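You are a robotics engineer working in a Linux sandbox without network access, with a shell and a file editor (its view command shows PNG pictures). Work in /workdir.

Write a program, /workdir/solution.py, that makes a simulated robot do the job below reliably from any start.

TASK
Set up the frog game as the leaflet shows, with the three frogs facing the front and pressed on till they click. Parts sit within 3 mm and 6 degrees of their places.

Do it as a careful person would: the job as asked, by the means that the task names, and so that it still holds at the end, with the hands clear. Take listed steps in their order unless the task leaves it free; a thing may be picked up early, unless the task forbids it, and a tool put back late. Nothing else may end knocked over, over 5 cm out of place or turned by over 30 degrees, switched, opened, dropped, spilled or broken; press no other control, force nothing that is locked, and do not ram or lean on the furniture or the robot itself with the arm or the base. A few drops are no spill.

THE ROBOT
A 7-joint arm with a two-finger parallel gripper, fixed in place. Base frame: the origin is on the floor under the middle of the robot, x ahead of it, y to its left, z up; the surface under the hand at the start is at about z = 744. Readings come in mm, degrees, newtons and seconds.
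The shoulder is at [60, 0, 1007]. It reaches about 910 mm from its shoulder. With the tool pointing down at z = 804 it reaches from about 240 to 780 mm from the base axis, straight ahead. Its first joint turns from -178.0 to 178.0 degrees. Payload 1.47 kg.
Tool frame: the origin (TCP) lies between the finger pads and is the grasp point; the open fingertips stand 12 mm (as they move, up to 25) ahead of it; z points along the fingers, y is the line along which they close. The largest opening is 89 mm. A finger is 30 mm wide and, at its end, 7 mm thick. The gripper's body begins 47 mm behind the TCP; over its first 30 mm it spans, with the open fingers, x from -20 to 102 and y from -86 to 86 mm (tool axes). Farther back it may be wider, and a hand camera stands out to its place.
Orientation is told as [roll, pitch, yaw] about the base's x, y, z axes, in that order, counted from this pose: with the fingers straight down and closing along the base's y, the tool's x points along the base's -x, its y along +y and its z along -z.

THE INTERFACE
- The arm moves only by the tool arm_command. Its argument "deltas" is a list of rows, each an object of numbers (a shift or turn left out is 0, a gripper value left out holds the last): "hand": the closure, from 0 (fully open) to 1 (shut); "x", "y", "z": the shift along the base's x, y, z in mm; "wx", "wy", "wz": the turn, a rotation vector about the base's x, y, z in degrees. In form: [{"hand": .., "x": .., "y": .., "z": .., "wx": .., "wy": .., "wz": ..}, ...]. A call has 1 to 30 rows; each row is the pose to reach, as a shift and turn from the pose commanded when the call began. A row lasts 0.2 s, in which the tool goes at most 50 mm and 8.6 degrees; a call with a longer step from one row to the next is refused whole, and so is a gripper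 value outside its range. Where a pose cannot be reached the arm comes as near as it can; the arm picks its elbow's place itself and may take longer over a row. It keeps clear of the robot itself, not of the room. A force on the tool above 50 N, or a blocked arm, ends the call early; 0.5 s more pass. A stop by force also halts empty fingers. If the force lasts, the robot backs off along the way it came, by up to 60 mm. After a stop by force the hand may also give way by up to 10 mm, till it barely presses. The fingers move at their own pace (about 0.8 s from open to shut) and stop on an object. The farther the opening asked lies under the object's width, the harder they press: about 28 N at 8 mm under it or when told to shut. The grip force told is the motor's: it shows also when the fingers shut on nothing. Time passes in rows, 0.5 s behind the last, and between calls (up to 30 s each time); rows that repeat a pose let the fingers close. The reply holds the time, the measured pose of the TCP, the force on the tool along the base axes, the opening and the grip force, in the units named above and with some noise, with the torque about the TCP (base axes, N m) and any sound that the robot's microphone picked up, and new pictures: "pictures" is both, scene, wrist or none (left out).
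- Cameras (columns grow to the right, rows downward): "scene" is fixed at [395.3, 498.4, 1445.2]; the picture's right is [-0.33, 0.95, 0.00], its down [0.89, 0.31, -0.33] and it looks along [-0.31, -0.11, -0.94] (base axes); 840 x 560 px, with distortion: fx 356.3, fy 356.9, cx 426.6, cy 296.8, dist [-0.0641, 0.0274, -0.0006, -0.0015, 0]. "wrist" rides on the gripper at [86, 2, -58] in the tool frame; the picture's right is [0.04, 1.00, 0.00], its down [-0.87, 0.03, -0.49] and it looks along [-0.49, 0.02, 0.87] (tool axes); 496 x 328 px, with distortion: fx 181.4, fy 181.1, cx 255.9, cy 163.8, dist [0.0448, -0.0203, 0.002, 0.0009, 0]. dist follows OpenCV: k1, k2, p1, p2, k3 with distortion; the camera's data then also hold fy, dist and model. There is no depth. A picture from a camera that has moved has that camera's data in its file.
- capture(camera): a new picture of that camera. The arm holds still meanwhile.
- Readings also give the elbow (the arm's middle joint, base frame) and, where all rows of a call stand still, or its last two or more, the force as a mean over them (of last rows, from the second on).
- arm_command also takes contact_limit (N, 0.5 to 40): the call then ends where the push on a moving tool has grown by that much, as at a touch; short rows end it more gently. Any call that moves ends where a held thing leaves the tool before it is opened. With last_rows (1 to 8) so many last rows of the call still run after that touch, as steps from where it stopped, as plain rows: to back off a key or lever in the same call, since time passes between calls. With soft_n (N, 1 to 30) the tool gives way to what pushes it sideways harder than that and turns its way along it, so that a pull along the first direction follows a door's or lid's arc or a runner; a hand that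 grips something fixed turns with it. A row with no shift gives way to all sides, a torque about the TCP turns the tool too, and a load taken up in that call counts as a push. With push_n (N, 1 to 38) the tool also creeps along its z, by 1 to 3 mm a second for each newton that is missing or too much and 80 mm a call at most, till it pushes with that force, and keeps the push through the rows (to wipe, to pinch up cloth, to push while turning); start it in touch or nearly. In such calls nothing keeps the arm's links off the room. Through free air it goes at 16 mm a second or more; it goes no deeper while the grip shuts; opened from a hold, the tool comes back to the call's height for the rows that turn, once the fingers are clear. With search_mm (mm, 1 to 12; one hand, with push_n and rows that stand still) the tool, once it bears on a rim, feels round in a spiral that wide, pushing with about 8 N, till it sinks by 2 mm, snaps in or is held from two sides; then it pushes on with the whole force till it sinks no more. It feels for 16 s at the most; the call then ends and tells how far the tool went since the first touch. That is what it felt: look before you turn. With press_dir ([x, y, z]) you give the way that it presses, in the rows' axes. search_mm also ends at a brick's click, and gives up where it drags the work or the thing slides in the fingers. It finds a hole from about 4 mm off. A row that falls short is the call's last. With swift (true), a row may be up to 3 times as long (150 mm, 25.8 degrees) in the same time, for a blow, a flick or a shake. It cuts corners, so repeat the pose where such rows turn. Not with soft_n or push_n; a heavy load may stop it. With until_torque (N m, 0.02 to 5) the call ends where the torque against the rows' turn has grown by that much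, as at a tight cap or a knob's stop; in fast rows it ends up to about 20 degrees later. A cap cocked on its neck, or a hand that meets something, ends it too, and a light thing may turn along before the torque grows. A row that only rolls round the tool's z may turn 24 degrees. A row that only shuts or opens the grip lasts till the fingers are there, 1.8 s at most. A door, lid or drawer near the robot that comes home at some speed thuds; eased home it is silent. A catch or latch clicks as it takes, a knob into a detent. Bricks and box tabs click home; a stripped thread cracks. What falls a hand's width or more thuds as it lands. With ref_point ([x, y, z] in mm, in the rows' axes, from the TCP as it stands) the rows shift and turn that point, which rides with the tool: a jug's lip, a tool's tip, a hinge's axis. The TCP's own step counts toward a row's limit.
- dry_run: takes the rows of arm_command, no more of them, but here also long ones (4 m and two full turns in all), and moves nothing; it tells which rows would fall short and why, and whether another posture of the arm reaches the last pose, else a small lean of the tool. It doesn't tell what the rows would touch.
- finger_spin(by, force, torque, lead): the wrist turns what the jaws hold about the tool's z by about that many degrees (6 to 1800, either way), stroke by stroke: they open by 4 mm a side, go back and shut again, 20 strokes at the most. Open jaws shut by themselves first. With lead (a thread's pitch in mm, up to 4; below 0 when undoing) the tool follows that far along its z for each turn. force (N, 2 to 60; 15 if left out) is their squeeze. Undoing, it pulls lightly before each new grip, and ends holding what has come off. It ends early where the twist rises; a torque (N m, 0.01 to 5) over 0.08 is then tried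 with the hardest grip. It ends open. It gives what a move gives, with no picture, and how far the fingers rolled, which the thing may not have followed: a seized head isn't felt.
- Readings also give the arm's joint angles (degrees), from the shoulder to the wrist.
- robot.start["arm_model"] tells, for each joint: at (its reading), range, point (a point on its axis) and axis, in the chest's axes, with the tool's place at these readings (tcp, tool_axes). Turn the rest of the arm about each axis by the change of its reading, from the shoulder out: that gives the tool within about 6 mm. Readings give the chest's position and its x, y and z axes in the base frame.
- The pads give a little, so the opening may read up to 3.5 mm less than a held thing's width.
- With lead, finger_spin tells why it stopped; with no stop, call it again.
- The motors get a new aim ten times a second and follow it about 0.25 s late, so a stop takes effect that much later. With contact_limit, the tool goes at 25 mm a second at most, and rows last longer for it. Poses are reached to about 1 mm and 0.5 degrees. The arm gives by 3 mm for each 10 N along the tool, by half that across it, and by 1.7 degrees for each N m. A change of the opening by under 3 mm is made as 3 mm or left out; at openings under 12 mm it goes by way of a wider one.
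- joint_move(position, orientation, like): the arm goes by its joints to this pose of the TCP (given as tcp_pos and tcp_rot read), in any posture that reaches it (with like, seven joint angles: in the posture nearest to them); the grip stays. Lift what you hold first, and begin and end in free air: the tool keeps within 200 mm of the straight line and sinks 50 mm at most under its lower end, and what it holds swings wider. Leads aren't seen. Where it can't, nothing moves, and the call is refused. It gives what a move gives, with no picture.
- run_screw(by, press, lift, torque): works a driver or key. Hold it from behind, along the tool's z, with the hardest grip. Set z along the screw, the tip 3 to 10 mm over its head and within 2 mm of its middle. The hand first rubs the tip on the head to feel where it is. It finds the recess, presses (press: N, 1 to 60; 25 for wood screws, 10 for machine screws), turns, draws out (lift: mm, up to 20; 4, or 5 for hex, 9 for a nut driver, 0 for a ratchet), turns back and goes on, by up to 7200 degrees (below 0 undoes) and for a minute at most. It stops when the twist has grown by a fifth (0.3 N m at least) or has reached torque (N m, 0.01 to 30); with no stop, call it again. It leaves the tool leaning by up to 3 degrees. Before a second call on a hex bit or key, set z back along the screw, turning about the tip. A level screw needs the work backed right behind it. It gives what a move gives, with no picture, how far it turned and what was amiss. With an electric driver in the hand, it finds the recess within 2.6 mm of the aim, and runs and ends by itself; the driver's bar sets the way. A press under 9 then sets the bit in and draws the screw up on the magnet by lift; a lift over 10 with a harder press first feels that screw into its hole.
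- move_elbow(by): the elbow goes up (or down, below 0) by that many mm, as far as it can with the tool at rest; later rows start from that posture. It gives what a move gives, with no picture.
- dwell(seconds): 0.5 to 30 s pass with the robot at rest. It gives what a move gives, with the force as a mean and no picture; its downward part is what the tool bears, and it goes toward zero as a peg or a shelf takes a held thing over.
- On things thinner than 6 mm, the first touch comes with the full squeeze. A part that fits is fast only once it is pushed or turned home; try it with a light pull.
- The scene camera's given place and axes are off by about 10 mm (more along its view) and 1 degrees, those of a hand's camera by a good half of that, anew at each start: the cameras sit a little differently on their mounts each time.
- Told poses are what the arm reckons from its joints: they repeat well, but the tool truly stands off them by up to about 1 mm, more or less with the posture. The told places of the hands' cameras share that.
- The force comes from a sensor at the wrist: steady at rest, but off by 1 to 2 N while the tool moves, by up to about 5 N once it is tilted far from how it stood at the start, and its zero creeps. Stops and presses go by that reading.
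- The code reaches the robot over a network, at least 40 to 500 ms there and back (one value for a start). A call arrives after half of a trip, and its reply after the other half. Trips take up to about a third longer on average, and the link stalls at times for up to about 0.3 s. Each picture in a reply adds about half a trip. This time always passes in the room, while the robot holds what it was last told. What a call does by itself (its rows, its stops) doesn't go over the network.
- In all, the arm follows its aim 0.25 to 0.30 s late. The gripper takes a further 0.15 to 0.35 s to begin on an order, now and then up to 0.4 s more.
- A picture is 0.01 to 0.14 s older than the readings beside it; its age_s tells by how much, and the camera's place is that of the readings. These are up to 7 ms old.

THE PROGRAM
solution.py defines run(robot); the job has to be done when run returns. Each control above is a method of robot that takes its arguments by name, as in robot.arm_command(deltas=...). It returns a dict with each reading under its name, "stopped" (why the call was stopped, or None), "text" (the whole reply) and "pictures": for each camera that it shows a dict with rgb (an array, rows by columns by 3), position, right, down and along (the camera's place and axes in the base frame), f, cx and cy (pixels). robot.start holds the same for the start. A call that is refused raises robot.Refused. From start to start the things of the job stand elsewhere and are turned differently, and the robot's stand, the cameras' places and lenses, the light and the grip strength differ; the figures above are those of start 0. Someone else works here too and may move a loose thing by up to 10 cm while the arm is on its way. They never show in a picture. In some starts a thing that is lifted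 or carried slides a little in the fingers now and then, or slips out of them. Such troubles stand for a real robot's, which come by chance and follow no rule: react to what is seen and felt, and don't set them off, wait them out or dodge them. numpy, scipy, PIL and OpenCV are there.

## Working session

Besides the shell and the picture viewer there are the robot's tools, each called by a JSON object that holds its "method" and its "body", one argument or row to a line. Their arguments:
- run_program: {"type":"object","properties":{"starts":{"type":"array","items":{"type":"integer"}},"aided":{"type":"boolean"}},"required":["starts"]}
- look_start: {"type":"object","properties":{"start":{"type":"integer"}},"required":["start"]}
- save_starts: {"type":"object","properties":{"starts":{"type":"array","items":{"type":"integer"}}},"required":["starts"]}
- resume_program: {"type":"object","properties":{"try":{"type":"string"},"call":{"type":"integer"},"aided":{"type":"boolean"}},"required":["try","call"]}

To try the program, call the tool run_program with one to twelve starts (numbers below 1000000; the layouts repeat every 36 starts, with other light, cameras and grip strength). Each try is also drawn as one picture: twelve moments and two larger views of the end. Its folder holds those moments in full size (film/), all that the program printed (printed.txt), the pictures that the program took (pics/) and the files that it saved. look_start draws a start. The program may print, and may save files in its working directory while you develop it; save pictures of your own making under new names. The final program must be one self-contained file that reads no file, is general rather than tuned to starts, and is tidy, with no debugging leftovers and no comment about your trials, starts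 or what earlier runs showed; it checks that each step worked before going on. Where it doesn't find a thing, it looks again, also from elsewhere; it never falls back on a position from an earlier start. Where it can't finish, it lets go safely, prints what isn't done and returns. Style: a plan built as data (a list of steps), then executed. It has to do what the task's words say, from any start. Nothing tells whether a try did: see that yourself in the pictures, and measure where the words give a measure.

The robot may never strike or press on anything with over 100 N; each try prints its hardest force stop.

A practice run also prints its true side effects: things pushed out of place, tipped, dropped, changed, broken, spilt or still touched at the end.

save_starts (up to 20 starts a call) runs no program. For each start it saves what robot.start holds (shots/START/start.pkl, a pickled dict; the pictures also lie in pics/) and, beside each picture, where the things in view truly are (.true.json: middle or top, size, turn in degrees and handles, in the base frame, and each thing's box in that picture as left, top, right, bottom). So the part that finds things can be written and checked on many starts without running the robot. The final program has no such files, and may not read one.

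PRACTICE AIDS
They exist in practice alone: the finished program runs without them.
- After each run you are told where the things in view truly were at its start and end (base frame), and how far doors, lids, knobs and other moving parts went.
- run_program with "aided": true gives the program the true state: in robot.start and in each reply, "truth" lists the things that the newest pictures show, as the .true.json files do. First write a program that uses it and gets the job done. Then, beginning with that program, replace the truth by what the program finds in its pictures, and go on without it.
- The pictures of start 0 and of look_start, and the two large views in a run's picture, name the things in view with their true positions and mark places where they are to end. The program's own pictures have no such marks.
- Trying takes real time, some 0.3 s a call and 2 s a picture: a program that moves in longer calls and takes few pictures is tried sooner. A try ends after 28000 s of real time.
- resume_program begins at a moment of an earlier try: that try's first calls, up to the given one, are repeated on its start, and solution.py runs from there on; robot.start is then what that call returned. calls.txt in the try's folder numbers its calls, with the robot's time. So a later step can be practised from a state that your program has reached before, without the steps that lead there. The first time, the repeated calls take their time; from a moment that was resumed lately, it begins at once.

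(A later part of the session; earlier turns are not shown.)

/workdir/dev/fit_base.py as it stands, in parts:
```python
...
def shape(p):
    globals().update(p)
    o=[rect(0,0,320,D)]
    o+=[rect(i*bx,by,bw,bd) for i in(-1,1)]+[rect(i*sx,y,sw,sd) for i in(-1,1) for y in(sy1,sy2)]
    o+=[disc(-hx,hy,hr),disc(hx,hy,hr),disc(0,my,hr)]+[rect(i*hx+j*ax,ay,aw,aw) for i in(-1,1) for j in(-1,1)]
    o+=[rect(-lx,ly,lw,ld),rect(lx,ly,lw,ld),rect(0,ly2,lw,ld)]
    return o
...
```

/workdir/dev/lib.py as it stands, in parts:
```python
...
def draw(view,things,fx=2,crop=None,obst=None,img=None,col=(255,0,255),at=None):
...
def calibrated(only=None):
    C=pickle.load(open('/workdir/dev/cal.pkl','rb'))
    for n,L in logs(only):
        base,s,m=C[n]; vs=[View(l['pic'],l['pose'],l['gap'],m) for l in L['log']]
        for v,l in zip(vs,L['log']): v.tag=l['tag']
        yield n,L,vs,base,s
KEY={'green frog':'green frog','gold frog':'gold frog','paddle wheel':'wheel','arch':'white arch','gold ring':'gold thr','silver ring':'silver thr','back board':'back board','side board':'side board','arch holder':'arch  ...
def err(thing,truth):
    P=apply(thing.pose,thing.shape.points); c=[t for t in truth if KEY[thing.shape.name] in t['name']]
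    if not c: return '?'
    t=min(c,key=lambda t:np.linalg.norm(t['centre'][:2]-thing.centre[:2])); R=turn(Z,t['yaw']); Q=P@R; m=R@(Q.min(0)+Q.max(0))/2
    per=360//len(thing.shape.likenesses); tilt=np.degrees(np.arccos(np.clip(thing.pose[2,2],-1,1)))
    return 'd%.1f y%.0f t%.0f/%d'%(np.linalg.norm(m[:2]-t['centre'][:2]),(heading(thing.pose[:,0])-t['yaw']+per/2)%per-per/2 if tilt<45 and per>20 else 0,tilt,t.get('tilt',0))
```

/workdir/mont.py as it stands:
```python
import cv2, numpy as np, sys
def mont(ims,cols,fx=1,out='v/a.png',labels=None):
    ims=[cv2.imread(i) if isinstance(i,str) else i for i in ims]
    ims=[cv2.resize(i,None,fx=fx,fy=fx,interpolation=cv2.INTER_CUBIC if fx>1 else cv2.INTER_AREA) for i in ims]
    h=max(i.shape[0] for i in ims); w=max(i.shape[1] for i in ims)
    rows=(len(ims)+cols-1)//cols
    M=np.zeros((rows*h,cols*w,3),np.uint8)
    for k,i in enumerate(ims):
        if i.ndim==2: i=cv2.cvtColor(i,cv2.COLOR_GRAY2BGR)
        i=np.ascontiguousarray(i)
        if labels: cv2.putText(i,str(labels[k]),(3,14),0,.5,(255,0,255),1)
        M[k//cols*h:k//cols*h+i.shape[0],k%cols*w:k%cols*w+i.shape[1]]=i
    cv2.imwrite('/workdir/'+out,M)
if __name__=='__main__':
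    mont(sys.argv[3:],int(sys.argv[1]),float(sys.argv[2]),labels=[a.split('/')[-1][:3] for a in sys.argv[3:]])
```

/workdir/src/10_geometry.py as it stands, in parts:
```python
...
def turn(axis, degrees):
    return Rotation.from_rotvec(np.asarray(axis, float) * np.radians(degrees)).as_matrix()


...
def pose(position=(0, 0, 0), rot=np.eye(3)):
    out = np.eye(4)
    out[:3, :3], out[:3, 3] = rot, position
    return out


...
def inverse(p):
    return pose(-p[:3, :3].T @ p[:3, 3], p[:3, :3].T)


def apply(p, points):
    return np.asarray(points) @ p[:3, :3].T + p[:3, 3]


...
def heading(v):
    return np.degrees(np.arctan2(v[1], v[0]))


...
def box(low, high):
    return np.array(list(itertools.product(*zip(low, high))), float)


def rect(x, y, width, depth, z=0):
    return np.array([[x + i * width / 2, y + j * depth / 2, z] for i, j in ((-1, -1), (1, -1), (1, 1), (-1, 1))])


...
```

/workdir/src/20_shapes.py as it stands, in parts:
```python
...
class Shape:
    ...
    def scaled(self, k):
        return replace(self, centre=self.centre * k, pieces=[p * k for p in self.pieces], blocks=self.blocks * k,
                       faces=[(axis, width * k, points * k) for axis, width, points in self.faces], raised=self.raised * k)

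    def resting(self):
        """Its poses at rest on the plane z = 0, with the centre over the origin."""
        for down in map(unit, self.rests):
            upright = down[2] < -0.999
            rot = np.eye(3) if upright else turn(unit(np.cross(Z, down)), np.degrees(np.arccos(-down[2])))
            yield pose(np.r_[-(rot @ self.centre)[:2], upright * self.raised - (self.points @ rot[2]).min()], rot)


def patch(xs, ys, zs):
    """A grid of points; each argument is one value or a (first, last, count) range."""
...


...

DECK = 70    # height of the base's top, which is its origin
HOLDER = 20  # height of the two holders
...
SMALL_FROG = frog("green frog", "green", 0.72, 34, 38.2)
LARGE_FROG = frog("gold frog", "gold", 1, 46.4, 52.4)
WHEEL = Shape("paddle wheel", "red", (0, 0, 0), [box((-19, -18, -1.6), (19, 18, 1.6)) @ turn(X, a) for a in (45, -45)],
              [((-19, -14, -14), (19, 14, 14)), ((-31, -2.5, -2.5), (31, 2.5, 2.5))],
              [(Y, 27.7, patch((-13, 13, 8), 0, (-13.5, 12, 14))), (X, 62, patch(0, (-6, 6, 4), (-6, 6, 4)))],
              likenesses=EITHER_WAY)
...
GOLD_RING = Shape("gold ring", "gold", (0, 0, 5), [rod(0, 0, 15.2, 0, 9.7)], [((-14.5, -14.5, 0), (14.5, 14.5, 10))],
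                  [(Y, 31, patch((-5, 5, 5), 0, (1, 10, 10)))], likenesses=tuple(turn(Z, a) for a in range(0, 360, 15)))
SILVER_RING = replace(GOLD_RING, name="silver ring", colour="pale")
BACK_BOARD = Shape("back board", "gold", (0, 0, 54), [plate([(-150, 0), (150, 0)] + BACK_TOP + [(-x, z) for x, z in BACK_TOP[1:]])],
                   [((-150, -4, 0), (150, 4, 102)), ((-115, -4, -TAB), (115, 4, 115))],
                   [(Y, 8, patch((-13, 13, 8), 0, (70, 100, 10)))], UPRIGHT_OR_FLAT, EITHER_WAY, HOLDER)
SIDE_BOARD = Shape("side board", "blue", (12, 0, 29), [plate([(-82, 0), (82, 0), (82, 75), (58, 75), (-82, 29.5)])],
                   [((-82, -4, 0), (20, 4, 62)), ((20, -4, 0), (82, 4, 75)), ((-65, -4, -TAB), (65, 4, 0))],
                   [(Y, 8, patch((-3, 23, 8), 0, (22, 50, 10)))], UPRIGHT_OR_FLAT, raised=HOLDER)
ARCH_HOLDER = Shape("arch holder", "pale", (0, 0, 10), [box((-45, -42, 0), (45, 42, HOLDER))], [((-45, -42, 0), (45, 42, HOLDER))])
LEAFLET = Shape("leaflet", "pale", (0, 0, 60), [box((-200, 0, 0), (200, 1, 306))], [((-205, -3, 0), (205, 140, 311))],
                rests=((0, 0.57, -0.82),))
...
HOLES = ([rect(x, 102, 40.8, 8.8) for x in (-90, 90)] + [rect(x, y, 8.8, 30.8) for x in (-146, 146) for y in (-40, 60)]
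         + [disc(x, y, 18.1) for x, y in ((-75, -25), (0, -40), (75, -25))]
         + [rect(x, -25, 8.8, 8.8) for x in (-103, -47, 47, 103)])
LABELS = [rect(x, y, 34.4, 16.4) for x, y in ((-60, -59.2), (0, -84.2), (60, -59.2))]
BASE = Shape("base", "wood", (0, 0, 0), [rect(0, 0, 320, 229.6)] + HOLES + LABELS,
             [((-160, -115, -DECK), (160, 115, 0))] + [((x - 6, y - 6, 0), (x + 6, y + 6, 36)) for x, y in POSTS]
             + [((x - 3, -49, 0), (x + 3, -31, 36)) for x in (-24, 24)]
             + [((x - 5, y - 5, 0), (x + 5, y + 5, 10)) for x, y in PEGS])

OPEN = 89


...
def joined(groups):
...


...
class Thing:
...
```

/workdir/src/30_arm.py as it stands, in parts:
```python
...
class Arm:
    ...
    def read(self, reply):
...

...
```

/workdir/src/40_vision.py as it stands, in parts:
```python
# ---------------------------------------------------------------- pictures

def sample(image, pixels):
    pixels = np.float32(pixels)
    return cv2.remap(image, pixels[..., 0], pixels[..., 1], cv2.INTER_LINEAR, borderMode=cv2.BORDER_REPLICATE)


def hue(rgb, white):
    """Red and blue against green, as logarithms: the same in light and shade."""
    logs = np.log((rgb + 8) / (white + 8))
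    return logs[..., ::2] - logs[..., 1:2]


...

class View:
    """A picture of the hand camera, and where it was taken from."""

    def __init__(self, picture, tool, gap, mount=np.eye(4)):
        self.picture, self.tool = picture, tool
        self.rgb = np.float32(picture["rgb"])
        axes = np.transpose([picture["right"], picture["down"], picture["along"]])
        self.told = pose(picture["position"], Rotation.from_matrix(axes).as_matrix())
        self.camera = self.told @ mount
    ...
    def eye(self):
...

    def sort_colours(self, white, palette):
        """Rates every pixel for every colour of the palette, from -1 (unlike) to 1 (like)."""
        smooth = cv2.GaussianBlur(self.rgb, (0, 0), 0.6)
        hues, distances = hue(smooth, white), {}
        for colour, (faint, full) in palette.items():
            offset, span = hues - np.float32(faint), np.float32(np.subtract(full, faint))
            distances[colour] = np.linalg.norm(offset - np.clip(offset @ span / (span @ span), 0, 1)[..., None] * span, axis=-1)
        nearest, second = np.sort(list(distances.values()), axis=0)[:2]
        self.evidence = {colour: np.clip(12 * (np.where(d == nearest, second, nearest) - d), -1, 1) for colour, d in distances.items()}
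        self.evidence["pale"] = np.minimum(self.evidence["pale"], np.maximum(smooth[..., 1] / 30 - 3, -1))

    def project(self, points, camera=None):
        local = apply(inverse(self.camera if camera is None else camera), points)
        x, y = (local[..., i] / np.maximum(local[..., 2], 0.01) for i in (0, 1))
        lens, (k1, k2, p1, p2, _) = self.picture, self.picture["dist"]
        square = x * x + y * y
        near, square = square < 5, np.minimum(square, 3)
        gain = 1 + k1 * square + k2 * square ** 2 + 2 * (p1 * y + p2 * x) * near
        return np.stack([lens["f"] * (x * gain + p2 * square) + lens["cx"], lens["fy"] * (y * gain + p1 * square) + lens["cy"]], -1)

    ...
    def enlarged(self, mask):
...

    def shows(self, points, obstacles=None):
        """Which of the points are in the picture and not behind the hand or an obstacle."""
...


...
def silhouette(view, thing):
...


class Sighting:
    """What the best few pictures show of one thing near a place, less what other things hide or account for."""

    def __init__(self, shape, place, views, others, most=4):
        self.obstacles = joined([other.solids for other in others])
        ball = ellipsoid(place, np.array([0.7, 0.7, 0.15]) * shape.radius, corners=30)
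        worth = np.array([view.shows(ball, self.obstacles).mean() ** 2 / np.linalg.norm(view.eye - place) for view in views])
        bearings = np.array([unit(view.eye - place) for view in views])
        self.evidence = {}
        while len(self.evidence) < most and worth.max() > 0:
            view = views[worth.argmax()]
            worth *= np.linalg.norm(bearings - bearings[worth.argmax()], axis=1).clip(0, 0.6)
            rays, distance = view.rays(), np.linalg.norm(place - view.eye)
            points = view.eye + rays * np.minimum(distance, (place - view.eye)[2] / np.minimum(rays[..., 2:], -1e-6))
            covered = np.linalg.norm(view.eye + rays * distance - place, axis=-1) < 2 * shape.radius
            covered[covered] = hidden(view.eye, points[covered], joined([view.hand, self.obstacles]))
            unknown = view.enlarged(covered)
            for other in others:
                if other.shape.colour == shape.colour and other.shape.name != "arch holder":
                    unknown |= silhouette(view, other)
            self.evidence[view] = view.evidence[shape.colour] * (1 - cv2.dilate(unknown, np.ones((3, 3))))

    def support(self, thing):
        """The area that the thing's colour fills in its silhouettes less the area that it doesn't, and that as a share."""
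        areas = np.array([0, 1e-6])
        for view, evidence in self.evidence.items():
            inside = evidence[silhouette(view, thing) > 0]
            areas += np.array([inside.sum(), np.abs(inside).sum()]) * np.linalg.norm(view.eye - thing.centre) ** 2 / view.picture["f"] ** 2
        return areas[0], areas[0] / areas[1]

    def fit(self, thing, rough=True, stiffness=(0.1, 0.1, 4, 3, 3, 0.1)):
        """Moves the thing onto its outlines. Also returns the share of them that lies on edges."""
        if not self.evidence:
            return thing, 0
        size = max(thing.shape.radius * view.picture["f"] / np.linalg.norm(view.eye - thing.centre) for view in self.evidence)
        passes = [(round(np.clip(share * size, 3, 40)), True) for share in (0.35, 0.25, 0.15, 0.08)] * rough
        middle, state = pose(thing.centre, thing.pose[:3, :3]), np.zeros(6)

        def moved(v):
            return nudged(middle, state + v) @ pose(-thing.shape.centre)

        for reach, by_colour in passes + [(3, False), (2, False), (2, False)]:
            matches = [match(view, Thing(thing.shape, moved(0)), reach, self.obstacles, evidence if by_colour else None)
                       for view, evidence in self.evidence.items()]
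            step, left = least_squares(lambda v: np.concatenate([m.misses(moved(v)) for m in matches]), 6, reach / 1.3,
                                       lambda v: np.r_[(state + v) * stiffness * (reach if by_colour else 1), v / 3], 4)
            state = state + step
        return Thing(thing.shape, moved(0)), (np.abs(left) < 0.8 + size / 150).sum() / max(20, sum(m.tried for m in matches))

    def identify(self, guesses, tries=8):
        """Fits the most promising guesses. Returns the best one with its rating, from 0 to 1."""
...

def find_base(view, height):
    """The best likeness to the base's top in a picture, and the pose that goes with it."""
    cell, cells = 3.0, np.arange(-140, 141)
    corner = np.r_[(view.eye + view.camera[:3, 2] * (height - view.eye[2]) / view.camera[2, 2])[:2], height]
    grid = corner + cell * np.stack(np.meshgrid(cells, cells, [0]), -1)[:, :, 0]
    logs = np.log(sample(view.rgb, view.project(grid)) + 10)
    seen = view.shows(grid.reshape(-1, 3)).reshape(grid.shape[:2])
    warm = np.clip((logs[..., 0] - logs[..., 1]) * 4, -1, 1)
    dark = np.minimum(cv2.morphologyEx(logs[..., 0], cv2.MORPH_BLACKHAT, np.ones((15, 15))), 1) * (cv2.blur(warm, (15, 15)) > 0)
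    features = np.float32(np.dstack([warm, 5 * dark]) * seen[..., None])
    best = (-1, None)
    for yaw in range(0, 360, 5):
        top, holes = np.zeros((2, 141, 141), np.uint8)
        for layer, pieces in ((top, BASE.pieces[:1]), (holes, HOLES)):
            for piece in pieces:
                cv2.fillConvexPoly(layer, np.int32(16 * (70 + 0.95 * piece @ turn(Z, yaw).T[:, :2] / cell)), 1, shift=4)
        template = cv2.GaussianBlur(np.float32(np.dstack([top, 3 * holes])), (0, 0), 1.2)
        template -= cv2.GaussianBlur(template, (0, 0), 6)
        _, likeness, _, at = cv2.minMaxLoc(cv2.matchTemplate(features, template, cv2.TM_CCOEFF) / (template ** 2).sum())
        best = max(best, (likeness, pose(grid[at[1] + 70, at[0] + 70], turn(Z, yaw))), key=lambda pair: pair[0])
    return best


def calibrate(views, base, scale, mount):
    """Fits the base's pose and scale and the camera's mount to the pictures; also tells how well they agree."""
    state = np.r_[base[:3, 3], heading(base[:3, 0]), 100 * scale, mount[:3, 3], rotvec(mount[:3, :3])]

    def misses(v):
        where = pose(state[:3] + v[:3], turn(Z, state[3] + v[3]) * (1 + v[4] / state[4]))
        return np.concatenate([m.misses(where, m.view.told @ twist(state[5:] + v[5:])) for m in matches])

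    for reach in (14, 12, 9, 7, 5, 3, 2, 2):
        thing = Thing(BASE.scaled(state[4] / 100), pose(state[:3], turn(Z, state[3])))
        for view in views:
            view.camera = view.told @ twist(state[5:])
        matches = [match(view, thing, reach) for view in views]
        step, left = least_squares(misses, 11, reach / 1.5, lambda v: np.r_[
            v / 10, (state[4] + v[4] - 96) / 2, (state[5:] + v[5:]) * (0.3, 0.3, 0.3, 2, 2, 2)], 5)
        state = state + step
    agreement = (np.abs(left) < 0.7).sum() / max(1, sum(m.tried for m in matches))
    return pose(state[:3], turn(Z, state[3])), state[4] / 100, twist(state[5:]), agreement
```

View /workdir/v/a.png

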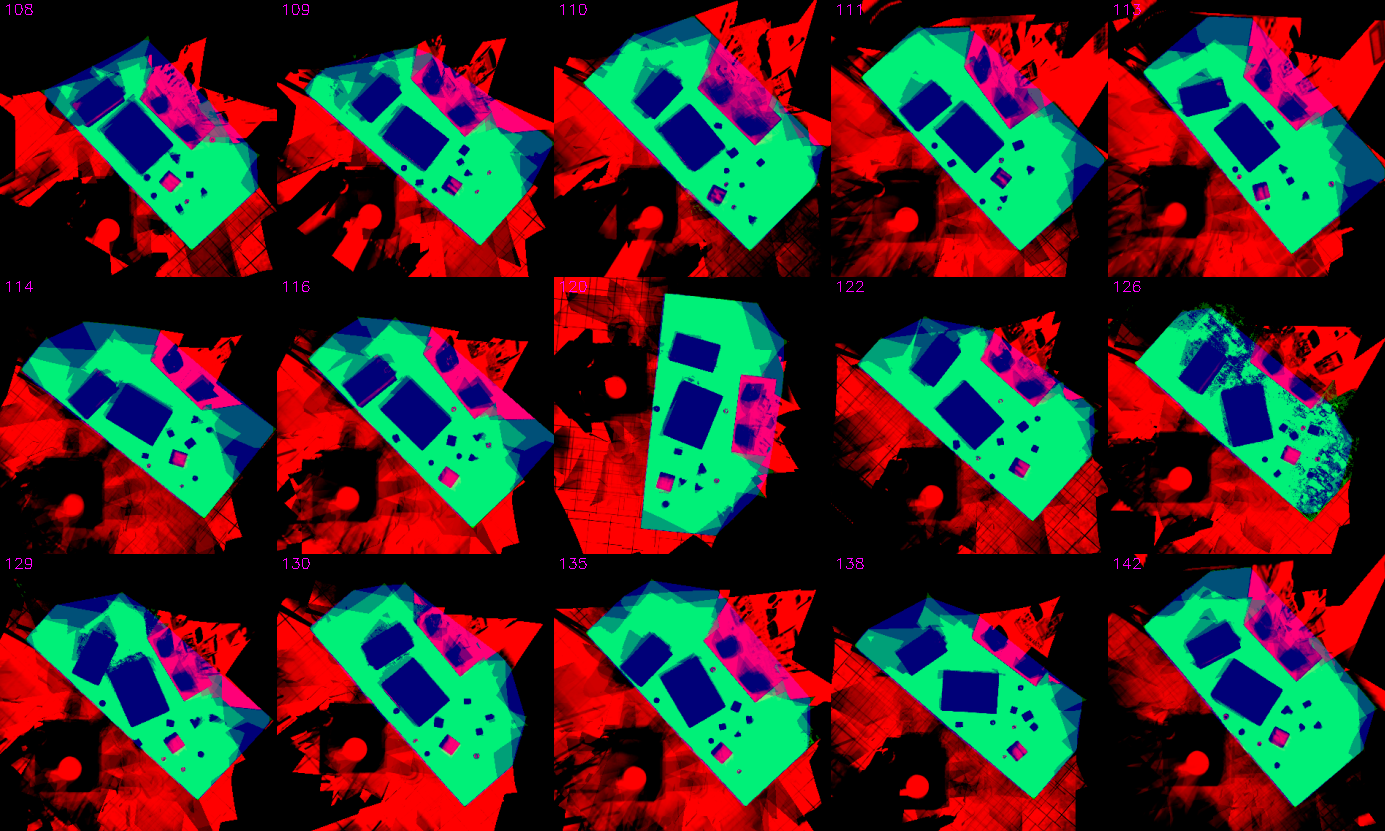

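```bash
cd /workdir && python3 - <<'E'
s=open('src/20_shapes.py').read()
s=s.replace('''ARCH_HOLDER = Shape("arch holder", "pale", (0, 0, 10), [box((-45, -42, 0), (45, 42, HOLDER))], [((-45, -42, 0), (45, 42, HOLDER))])
LEAFLET = Shape("leaflet", "pale", (0, 0, 60), [box((-200, 0, 0), (200, 1, 306))], [((-205, -3, 0), (205, 140, 311))],''','''ARCH_HOLDER = holder("arch holder", 45, 42)
BOARD_HOLDER = holder("board holder", 125, 78)
LEAFLET = Shape("leaflet", "pale", (0, 0, 40), [box((-200, 0, 0), (200, 1, 306))], [((-205, -3, 0), (205, 140, 311))],''')
s=s.replace('''DECK = 70 ''','''def holder(name, x, y):
    corners = (-x, -y, 0), (x, y, HOLDER)
    return Shape(name, "pale", (0, 0, HOLDER / 2), [box(*corners)], [corners])


DECK = 70 ''')
s=s.replace('''
OPEN = 89''','''TRIMMINGS = replace(BASE, pieces=LABELS + [box(*block) for block in BASE.blocks[1:]])
BODY = replace(BASE, pieces=[box(*BASE.blocks[0])])

OPEN = 89''')
open('src/20_shapes.py','w').write(s)

s=open('src/40_vision.py').read()
a=s.index('def hue('); b=s.index('class View:')
s=s[:a]+'''def grown(mask, by):
    return cv2.dilate(np.uint8(mask), np.ones((2 * by + 1,) * 2))


class Palette:
    """Tells colours apart by their hue: red and blue against green, as logarithms, which is the same in light and shade."""

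    def __init__(self, white, table, wood):
        self.white = white
        table, wood = (np.median(self.hue(pixels), axis=0) for pixels in (table, wood))
        ranges = {"table": (0.85 * table, 1.5 * table), "wood": (0.85 * wood, 1.3 * wood), "pale": ((-0.07, 0.15), (0.1, -0.18)),
                  "gold": ((0.03, -0.4), (0, -2.5), (0.6, -2.5)), "red": ((0.65, -0.05), (2.5, 1), (2.5, -2.5), (0.7, -0.35)),
                  "green": (table - (0.17, 0.3), (-2.5, -1.1), (-2, -2.5)), "blue": ((-0.15, 0.4), (-2.5, 2.5), (-0.5, 2.5))}
        charts = {colour: cv2.fillPoly(np.ones((500, 500), np.uint8), [np.int32(self.place(np.array(hues)))], 0) for colour, hues in ranges.items()}
        self.distances = {colour: cv2.distanceTransform(chart, cv2.DIST_L2, 5) for colour, chart in charts.items()}

    def hue(self, rgb):
        logs = np.log((rgb + 8) / (self.white + 8))
        return logs[..., ::2] - logs[..., 1:2]

    @staticmethod
    def place(hues):
        return 250 + 100 * hues

    def rate(self, rgb, colour, rivals):
        """How much more like the colour than like its rivals each pixel is, from -1 to 1; dark ones tell nothing."""
        smooth = cv2.GaussianBlur(rgb, (0, 0), 0.6)
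        lead = np.min([self.distances[rival] for rival in rivals if rival != colour], axis=0) - self.distances[colour]
        rating = sample(np.clip(lead / 8, -1, 1), self.place(self.hue(smooth)))
        if colour == "pale":
            rating = np.minimum(rating, np.maximum(smooth[..., 1] / 30 - 2.5, 0))
        return rating * np.clip(smooth.max(-1) / 20 - 1, 0, 1)


'''+s[b:]
a=s.index('    def sort_colours('); b=s.index('    def project(')
s=s[:a]+s[b:]
s=s.replace("""                if other.shape.colour == shape.colour and other.shape.name != "arch holder":
""","""                if other.shape.colour == shape.colour:
""").replace("(1 - cv2.dilate(unknown, np.ones((3, 3))))","(1 - grown(unknown, 1))")
a=s.index('    def support('); b=s.index('    def fit(')
s=s[:a]+'''    def support(self, thing):
        """How much of its colour the thing's silhouettes hold, and how well they set it off from the surroundings."""
        sums = np.array([0, 1e-6, 0, 1e-6])
        for view, evidence in self.evidence.items():
            mask, pixel = silhouette(view, thing), np.linalg.norm(view.eye - thing.centre) / view.picture["f"]
            inside, around = evidence[mask > 0], evidence[grown(mask, 4) > grown(mask, 1)]
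            sums += np.array([inside.sum(), np.abs(inside).sum(), around.clip(0).sum(), np.abs(around).sum()]) * pixel ** 2
        return sums[0], sums[0] / sums[1] - sums[2] / sums[3]

'''+s[b:]
a=s.index('def find_base'); b=s.index('def calibrate')
s=s[:a]+'''def ground_grid(middle, reach):
    cells = np.arange(-reach, reach, CELL)
    return middle + np.stack(np.meshgrid(cells, cells, [0]), -1)[:, :, 0]


def best_placement(grid, maps, patterns, yaws):
    """Where on a ground grid some patterns of polygons stand out best, each in its own map: the likeness and the pose."""
    half = int(np.linalg.norm(np.vstack(patterns[0]), axis=1).max() / CELL) + 8
    maps = np.pad(np.float32(np.dstack(maps)), ((half, half), (half, half), (0, 0)))
    placements = []
    for yaw in yaws:
        layers = np.zeros((len(patterns), 2 * half + 1, 2 * half + 1), np.float32)
        for layer, polygons in zip(layers, patterns):
            cv2.fillPoly(layer, [np.int32(16 * (half + p @ turn(Z, -yaw)[:, :2] / CELL)) for p in polygons], 1, shift=4)
        template = np.dstack([cv2.GaussianBlur(layer, (0, 0), 1) - cv2.GaussianBlur(layer, (0, 0), 5) for layer in layers])
        _, likeness, _, at = cv2.minMaxLoc(cv2.matchTemplate(maps, template, cv2.TM_CCORR) / (template ** 2).sum())
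        placements.append((likeness, pose(grid[at[1], at[0]], turn(Z, yaw))))
    return max(placements, key=lambda pair: pair[0])


def find_base(view, height):
    """The pose in which the base's warm top and dark holes match a picture best."""
    grid = ground_grid(view.eye + view.camera[:3, 2] * (height - view.eye[2]) / view.camera[2, 2], 420)
    logs, seen = np.log(sample(cv2.GaussianBlur(view.rgb, (0, 0), 0.7), view.project(grid)) + 10), view.shows(grid)
    warm = np.clip((logs[..., 0] - logs[..., 1]) * 4, -1, 1)
    dark = np.minimum(cv2.morphologyEx(logs[..., 0], cv2.MORPH_BLACKHAT, np.ones((11, 11))), 1) * (cv2.blur(warm, (11, 11)) > 0)
    return best_placement(grid, [warm * seen, 15 * dark * seen], [[0.95 * BASE.pieces[0]], [0.95 * hole for hole in HOLES]], range(0, 360, 5))[1]


'''+s[b:]
s=s.replace('''# ---------------------------------------------------------------- pictures
''','''# ---------------------------------------------------------------- pictures

CELL = 4  # the step of maps of the ground

''')
open('src/40_vision.py','w').write(s)
E
cat > src/50_scene.py <<'E'
# ---------------------------------------------------------------- what is on the table

class Scene:
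    """The table, the base and the things found so far."""

    def __init__(self, base, scale, views):
        self.scale = scale
        self.base = Thing(BASE.scaled(scale), base)
        self.things = [self.base]
        self.table = base[2, 3] - DECK * scale
        self.grid = ground_grid(np.r_[base[:2, 3], self.table], 760)

        def pixels_at(points):
            points = apply(base, points * scale)
            return np.vstack([sample(view.rgb, view.project(points)[None])[0, view.shows(points, self.base.solids)] for view in views])

        pixels = np.vstack([view.rgb[::3, ::3].reshape(-1, 3) for view in views])
        pixels = pixels[pixels.max(1) < 250]
        white = np.median(pixels[pixels.min(1) >= np.percentile(pixels.min(1), 97)], axis=0)
        self.palette = Palette(white, pixels_at(patch((-210, 210, 40), (-140, 180, 30), -DECK)), pixels_at(patch((-130, 130, 20), (0, 90, 8), 0)))
        bare = cv2.morphologyEx(np.uint8(self.footprints(views) < 0), cv2.MORPH_OPEN, np.ones((7, 7)))
        self.top = cv2.fillConvexPoly(np.zeros_like(bare), cv2.convexHull(cv2.findNonZero(bare)), 1)
        self.inset = cv2.distanceTransform(self.top, cv2.DIST_L2, 5) * CELL
        for view in views:
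            self.study(view)

    def footprints(self, views):
        """A map of the table's plane: -1 where some picture shows it bare, 1 where none does, 0 where none shows it."""
        seen = np.array([view.shows(self.grid, self.obstacles()) for view in views])
        bare = np.array([sample(self.palette.rate(view.rgb, "table", self.palette.distances), view.project(self.grid)) > 0.9 for view in views])
        return seen.any(0) - 2.0 * (seen & bare).any(0)

    def on_map(self, chart, points):
        return sample(chart, (points[..., :2] - self.grid[0, 0, :2]) / CELL)

    def study(self, view):
        """Rates a picture's pixels for the parts' colours; pale ones only count against the table."""
        rays = view.rays()
        wood, trimmings = (silhouette(view, Thing(shape.scaled(self.scale), self.base.pose)) for shape in (BODY, TRIMMINGS))
        colours = set(self.palette.distances)
        for colour in colours - {"table", "wood"}:
            on_base, off_base = (self.palette.rate(view.rgb, colour, rivals) for rivals in (colours, colours - {"wood"}))
            view.evidence[colour] = np.where(grown(wood, 2), on_base, off_base)
        for colour in ("gold", "pale"):
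            view.evidence[colour] *= 1 - grown(trimmings, 1)
        view.evidence["pale"] *= view.enlarged(self.on_map(self.top, view.eye + rays * (self.table - view.eye[2]) / np.minimum(rays[..., 2:], -0.01)))

    def others(self, *things):
        return [thing for thing in self.things if thing not in things]

    def obstacles(self, *apart_from):
        return joined([thing.solids for thing in self.others(*apart_from)])

    def ground(self, points):
        """The height of the table or the base under each point."""
        local = apply(inverse(self.base.pose), points)[..., :2]
        return self.table + DECK * self.scale * (np.abs(local) < self.base.shape.blocks[0, 1, :2]).all(-1)

    def find_furniture(self, views):
        """Adds the leaflet, which faces the robot, and the holder of the boards."""
        footprints = self.footprints(views)
        pale = np.max([sample(view.evidence["pale"], view.project(self.grid)) * view.shows(self.grid) for view in views], axis=0)
        paper = np.where(footprints > 0, cv2.blur(pale * (footprints > 0), (21, 21)), footprints)
        _, foot = best_placement(self.grid, [paper], [[rect(0, 0, 420, 46)]], heading(self.base.centre) + np.arange(-150, -30, 3))
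        shapes = [LEAFLET.scaled(k) for k in np.arange(0.95, 1.16, 0.02)]
        sighting = Sighting(LEAFLET, foot[:3, 3] + 30 * Z, views, self.things, 6)
        fits = [sighting.fit(Thing(shape, foot @ next(shape.resting())), stiffness=UPRIGHT) for shape in shapes]
        self.things.append(max(fits, key=lambda fit: sighting.support(fit[0])[1] + fit[1])[0])
        _, foot = best_placement(self.grid, [self.footprints(views) * self.top], [[rect(0, 0, 250, 156) * self.scale]], range(0, 180, 3))
        self.things.append(Thing(BOARD_HOLDER.scaled(self.scale), foot))

    def spots(self, shape, views, height):
        """Places, at a height over the ground, where the pictures agree on the shape's colour."""
        points = self.grid.copy()
        points[..., 2] = self.ground(points) + height
        evidence = [sample(unexplained(view, shape.colour, self.things), view.project(points)) for view in views]
        likely = (np.max(evidence, axis=0) > 0.5) & (self.inset > 8)
        evidence = np.array([e[likely] * view.shows(points[likely], self.obstacles()) for e, view in zip(evidence, views)])
        likely[likely] = evidence.sum(0) > 0.3 + 0.35 * np.abs(evidence).sum(0)
        count, labels, stats, _ = cv2.connectedComponentsWithStats(cv2.morphologyEx(np.uint8(likely), cv2.MORPH_CLOSE, np.ones((3, 3))))
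        areas = stats[:, cv2.CC_STAT_AREA] * CELL ** 2
        spots = []
        for label in sorted(range(1, count), key=lambda i: abs(np.log(areas[i] / shape.radius ** 2 / 1.8))):
            if areas[label] > 6 * shape.radius:
                blurred = cv2.GaussianBlur(np.float32(labels == label), (0, 0), 0.7 * shape.radius / CELL)
                spots.append(points[blurred > 0.95 * blurred.max()].mean(0))
        return spots[:6]

    def hunt(self, shape, views):
        """Finds things of a shape that aren't known yet, with their ratings, the most convincing first."""
        rests = list(shape.resting())
        heights = np.array([apply(rest, shape.centre)[2] for rest in rests])
        yaws = range(0, 360 // len(shape.likenesses), 15)
        found = []
        for group in (heights < heights.min() + 15, heights >= heights.min() + 15):
            for spot in self.spots(shape, views, heights[group].mean() + 2) if group.any() else ():
                foot = np.r_[spot[:2], self.ground(spot)]
                guesses = [Thing(shape, pose(foot, turn(Z, yaw)) @ rest) for rest in np.array(rests)[group] for yaw in yaws]
                found.append(Sighting(shape, spot, views, self.things).identify(guesses))
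        return sorted(found, key=lambda pair: -pair[1])


E
python3 - <<'E'
s=open('/workdir/src/40_vision.py').read()
a=s.index('            unknown = view.enlarged(covered)'); b=s.index('    def support(')
s=s[:a]+'''            self.evidence[view] = unexplained(view, shape.colour, others) * (1 - grown(view.enlarged(covered), 1))

'''+s[b:]
s=s.replace('''class Sighting:''','''def unexplained(view, colour, things):
    """The evidence for a colour, leaving out the known things that have it."""
    masks = [silhouette(view, thing) for thing in things if thing.shape.colour == colour or (colour == "gold" and "holder" in thing.shape.name)]
    return view.evidence[colour] * (1 - grown(np.any(masks, axis=0), 2)) if masks else view.evidence[colour]


# How firmly a fit holds on to a guess: along x, y and z, and about them.
RESTING = (0.1, 0.1, 4, 3, 3, 0.1)
UPRIGHT = (0.05, 0.05, 30, 50, 50, 0.05)


class Sighting:''').replace("stiffness=(0.1, 0.1, 4, 3, 3, 0.1)","stiffness=RESTING")
open('/workdir/src/40_vision.py','w').write(s)
E
cat > dev/t_hunt.py <<'E'
from dev.lib import *
o=[];lab=[]
for n,L,vs,base,s in calibrated([int(a) for a in sys.argv[1:]]):
    t0=time.time(); sc=Scene(base,s,vs); sc.find_furniture(vs); w=[t['size'][0] for t in L['truth'] if t['name']=='leaflet'][0]
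    print(n,'leaf',err(sc.things[1],L['truth']),'w%.0f'%(sc.things[1].shape.points[:,0].max()*2-w),'holder',err(sc.things[2],L['truth']))
    for S,k in ((BACK_BOARD,1),(SIDE_BOARD,2),(ARCH_HOLDER,1),(LARGE_FROG,1),(SMALL_FROG,2),(WHEEL,1),(GOLD_RING,2),(SILVER_RING,2)):
        for i in range(k+1):
            f=sc.hunt(S.scaled(s),vs)
            if i==k: print('(%.2f)'%f[0][1] if f else '',end='|')
            elif not f: print(S.name,'NONE',end=' ')
            else:
                e=err(f[0][0],L['truth']); x=[float(a) for a in e.replace('d','').replace('y','').replace('t','').replace('/',' ').split()]
                print(''.join(w[0] for w in S.name.split()),'%.2f'%f[0][1],'' if x[0]<3 and abs(x[1])<4 and abs(x[2]-x[3])<5 else '**'+e,end=' '); sc.things.append(f[0][0])
    print(' %.0fs'%(time.time()-t0))
    for i in (1,-3): o.append(draw(vs[i],sc.things,1.4)); lab.append(n)
mont(o[:6],2,labels=lab)
E
sed -i "s/'leaflet':'leaflet',/'leaflet':'leaflet','board holder':'board holder',/" dev/lib.py; sed -i 's/return Shape(name, "pale", (0, 0, HOLDER \/ 2), \[box(\*corners)\], \[corners\])/return Shape(name, "pale", (0, 0, HOLDER \/ 2), [box(*corners)], [corners], likenesses=EITHER_WAY)/' src/20_shapes.py
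python3 -m dev.t_hunt
```

```text
108 leaf d1.9 y0 t35/0 w4 holder d3.4 y-90 t0/0
bb 0.73  (0.00)|sb 0.64  sb 0.59  |ah 0.83  (0.00)|gf 0.56  (0.13)|gf 0.72  gf 0.70  |pw 0.63  |gr 0.67  gr 0.61  |sr 0.58  sr 0.34  (0.23)| 16s
109 leaf d2.7 y-0 t35/0 w11 holder d3.6 y-90 t0/0
bb 0.61  (0.00)|sb 0.71  sb 0.00 **d27.0 y-114 t0/0 |ah 0.72  (0.26)|gf 0.79  (0.00)|gf 0.75  gf 0.72  |pw 0.69  |gr 0.60  gr 0.40  |sr 0.52  sr 0.49  (0.13)| 14s
110 leaf d1.4 y0 t35/0 w17 holder d2.3 y-89 t0/0
bb 0.66  (0.00)|sb 0.65  side board NONE |ah 0.40 **d386.1 y72 t0/0 (0.33)|gf 0.73  (0.00)|gf 0.81  gf 0.74  |pw 0.65  |gr 0.69  gr 0.59  (0.00)|sr 0.33  sr 0.24  (0.10)| 15s
111 leaf d1.8 y0 t35/0 w7 holder d1.1 y89 t0/0
bb 0.67  (0.00)|sb 0.75  sb 0.00  |ah 0.78  (0.00)|gf 0.59  |gf 0.69  gf 0.48 **d2.8 y0 t103/90 |pw 0.79  (0.00)|gr 0.43  gr 0.31  |sr 0.40  sr 0.30  (0.17)| 13s
113 leaf d2.2 y1 t35/0 w12 holder d3.1 y-89 t0/0
bb 0.62  (0.00)|sb 0.56  side board NONE |ah 0.62  (0.01)|gf 0.61  |gf 0.57  gf 0.46  |pw 0.61  |gr 0.53  gr 0.46  |sr 0.43  sr 0.31  (0.22)| 10s
114 leaf d4.7 y-0 t35/0 w14 holder d1.6 y-90 t0/0
bb 0.09 **d32.3 y-8 t1/0 (0.00)|sb 0.66  sb 0.00 **d10.7 y-0 t0/0 |ah 0.44  (0.00)|gf 0.78  (0.05)|gf 0.73  gf 0.68  |pw 0.72  |gr 0.68  gr 0.46  (0.00)|sr 0.55  sr 0.36  | 14s
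116 leaf d2.0 y0 t35/0 w9 holder d1.5 y-90 t0/0
bb 0.60  (0.00)|sb 0.79  sb 0.00 **d6.9 y-1 t0/0 |ah 0.72  (0.00)|gf 0.62  |gf 0.68  gf 0.60  |pw 0.58  |gr 0.47  gr 0.44  |sr 0.25  sr 0.22 **d3.8 y0 t0/0 (0.05)| 12s
120 leaf d1.5 y-0 t35/0 w10 holder d1.9 y-89 t0/0
bb 0.78  (0.00)|sb 0.54  sb 0.35  |ah 0.65  (0.00)|gf 0.59  (0.00)|gf 0.65  gf 0.62  |pw 0.86  |gr 0.68  gr 0.64  |sr 0.34  sr 0.28  (0.07)| 14s
122 leaf d2.5 y-1 t35/0 w1 holder d2.8 y-88 t0/0
bb 0.61  (0.00)|sb 0.80  sb 0.00 **d75.4 y173 t0/0 |ah 0.78  (0.00)|gf 0.57  |gf 0.74  gf 0.73  |pw 0.68  |gr 0.43  gr 0.40  |sr 0.23  sr 0.21  (0.01)| 12s
126 leaf d3.7 y0 t35/0 w14 holder d3.6 y-90 t0/0
bb 0.00 **d623.0 y0 t90/0 (0.00)|side board NONE side board NONE |ah 0.64  (0.31)|gf 0.11 **d739.7 y0 t103/0 (0.13)|gf 0.70  gf 0.65  |pw 0.66  (0.00)|gr 0.72  gr 0.65  (0.00)|sr 0.50  sr 0.43  (0.22)| 19s
129 leaf d0.6 y-0 t35/0 w7 holder d0.7 y89 t0/0
bb 0.38 **d10.3 y-0 t1/0 (0.00)|sb 0.68  sb 0.27  |ah 0.54  (0.00)|gf 0.60  |gf 0.49  gf 0.31  |pw 0.59  (0.00)|gr 0.65  gr 0.58  |sr 0.43  sr 0.39  (0.22)| 16s
130 leaf d3.9 y-0 t35/0 w2 holder d4.0 y-90 t0/0
bb 0.23 **d18.2 y-1 t2/0 (0.00)|sb 0.61  sb 0.54  |ah 0.74  (0.32)|gf 0.72  (0.00)|gf 0.64  gf 0.61  |pw 0.64  (0.00)|gr 0.62  gr 0.60  (0.09)|sr 0.33  sr 0.32  (0.20)| 18s
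135 leaf d0.9 y0 t35/0 w11 holder d3.9 y89 t0/0
bb 0.72  (0.00)|sb 0.71  sb 0.00 **d7.7 y-0 t0/0 |ah 0.69  (0.00)|gf 0.74  |gf 0.73  gf 0.61  |pw 0.66  |gr 0.60  gr 0.33  |sr 0.45  sr 0.33  (0.16)| 14s
138 leaf d5.0 y-0 t35/0 w15 holder d5.2 y88 t0/0
bb 0.02 **d42.4 y-4 t0/0 (0.86)|sb 0.55  sb 0.46  |ah 0.50  (0.00)|gf 0.73  (0.05)|gf 0.70  gf 0.65  |pw 0.83  (0.00)|gr 0.69  gr 0.61  (0.14)|sr 0.53  sr 0.42  | 18s
142 leaf d15.6 y-0 t35/0 w-25 holder d4.7 y89 t0/0
bb 0.67  (0.00)|sb 0.70  sb 0.11  |ah 0.57  (0.30)|gf 0.60  |gf 0.65  gf 0.59  |pw 0.71  |gr 0.45  gr 0.31  |sr 0.44  sr 0.31  (0.22)| 16s
```

```bash
cd /workdir && cat > dev/t_v.py <<'E'
from dev.lib import *
o=[];lab=[];b=[]
for n,L,vs,base,s in calibrated([110,116,122,126,138]):
    sc=Scene(base,s,vs); sc.find_furniture(vs)
    t=[t for t in L['truth'] if 'back board' in t['name']][0]; T=pose((*t['centre'][:2],sc.table+20*s),turn(Z,t['yaw']))
    v=vs[1] ; u,z=np.meshgrid(np.arange(-160,160,1.2),np.arange(125,-25,-1.2)); P=apply(T,np.stack([u,u*0+4,z],-1)*s)
    im=sample(v.rgb,v.project(P)); print(n,np.median(sc.palette.hue(im[25:40,100:170]).reshape(-1,2),0)); b.append(np.uint8(im[...,::-1]))
    for S,key in ((SILVER_RING,'silver'),(GOLD_RING,'gold thr')):
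        t=[t for t in L['truth'] if key in t['name']][0]; g=Thing(S.scaled(s),pose((*t['centre'][:2],sc.table)))
        sg=Sighting(g.shape,g.centre,vs,sc.things); f,a=sg.fit(g); print(n,key,round(a,2),np.array(sg.support(f)),f.pose[:3,3]-g.pose[:3,3])
        for v,e in list(sg.evidence.items())[:2]: o+=[draw(v,[f],4,20),draw(v,[f],4,20,img=e*127+128)]
mont(o,8,out='v/b.png'); mont(b,5,out='v/c.png'); A,B=cv2.imread('v/b.png'),cv2.imread('v/c.png'); cv2.imwrite('v/a.png',np.vstack([A,B[:,:A.shape[1]]]))
E
python3 -m dev.t_v
```

```text
110 [ 0.23 -1.32]
110 silver 0.7 [1799.07    0.46] [-1.07  0.71  0.09]
110 gold thr 0.67 [4428.75    0.89] [-1.39  0.16  0.12]
116 [ 0.24 -1.37]
116 silver 0.61 [3433.73    0.35] [ 3.53  1.16 -0.02]
116 gold thr 0.64 [3423.44    0.7 ] [ 2.37 -0.55 -0.08]
122 [-0.39 -0.78]
122 silver 0.7 [1145.94    0.29] [-0.46  0.82 -0.12]
122 gold thr 0.75 [3194.17    0.68] [-1.29  1.69 -0.07]
126 [ 0.32 -1.69]
126 silver 0.82 [4066.47    0.61] [ 1.45 -2.13  0.02]
126 gold thr 0.8 [4190.56    0.82] [ 0.78 -0.53  0.  ]
138 [-0.42 -1.06]
138 silver 0.83 [2711.92    0.62] [ 0.06 -0.56 -0.11]
138 gold thr 0.83 [4626.07    0.83] [ 0.59 -0.91 -0.12]
```

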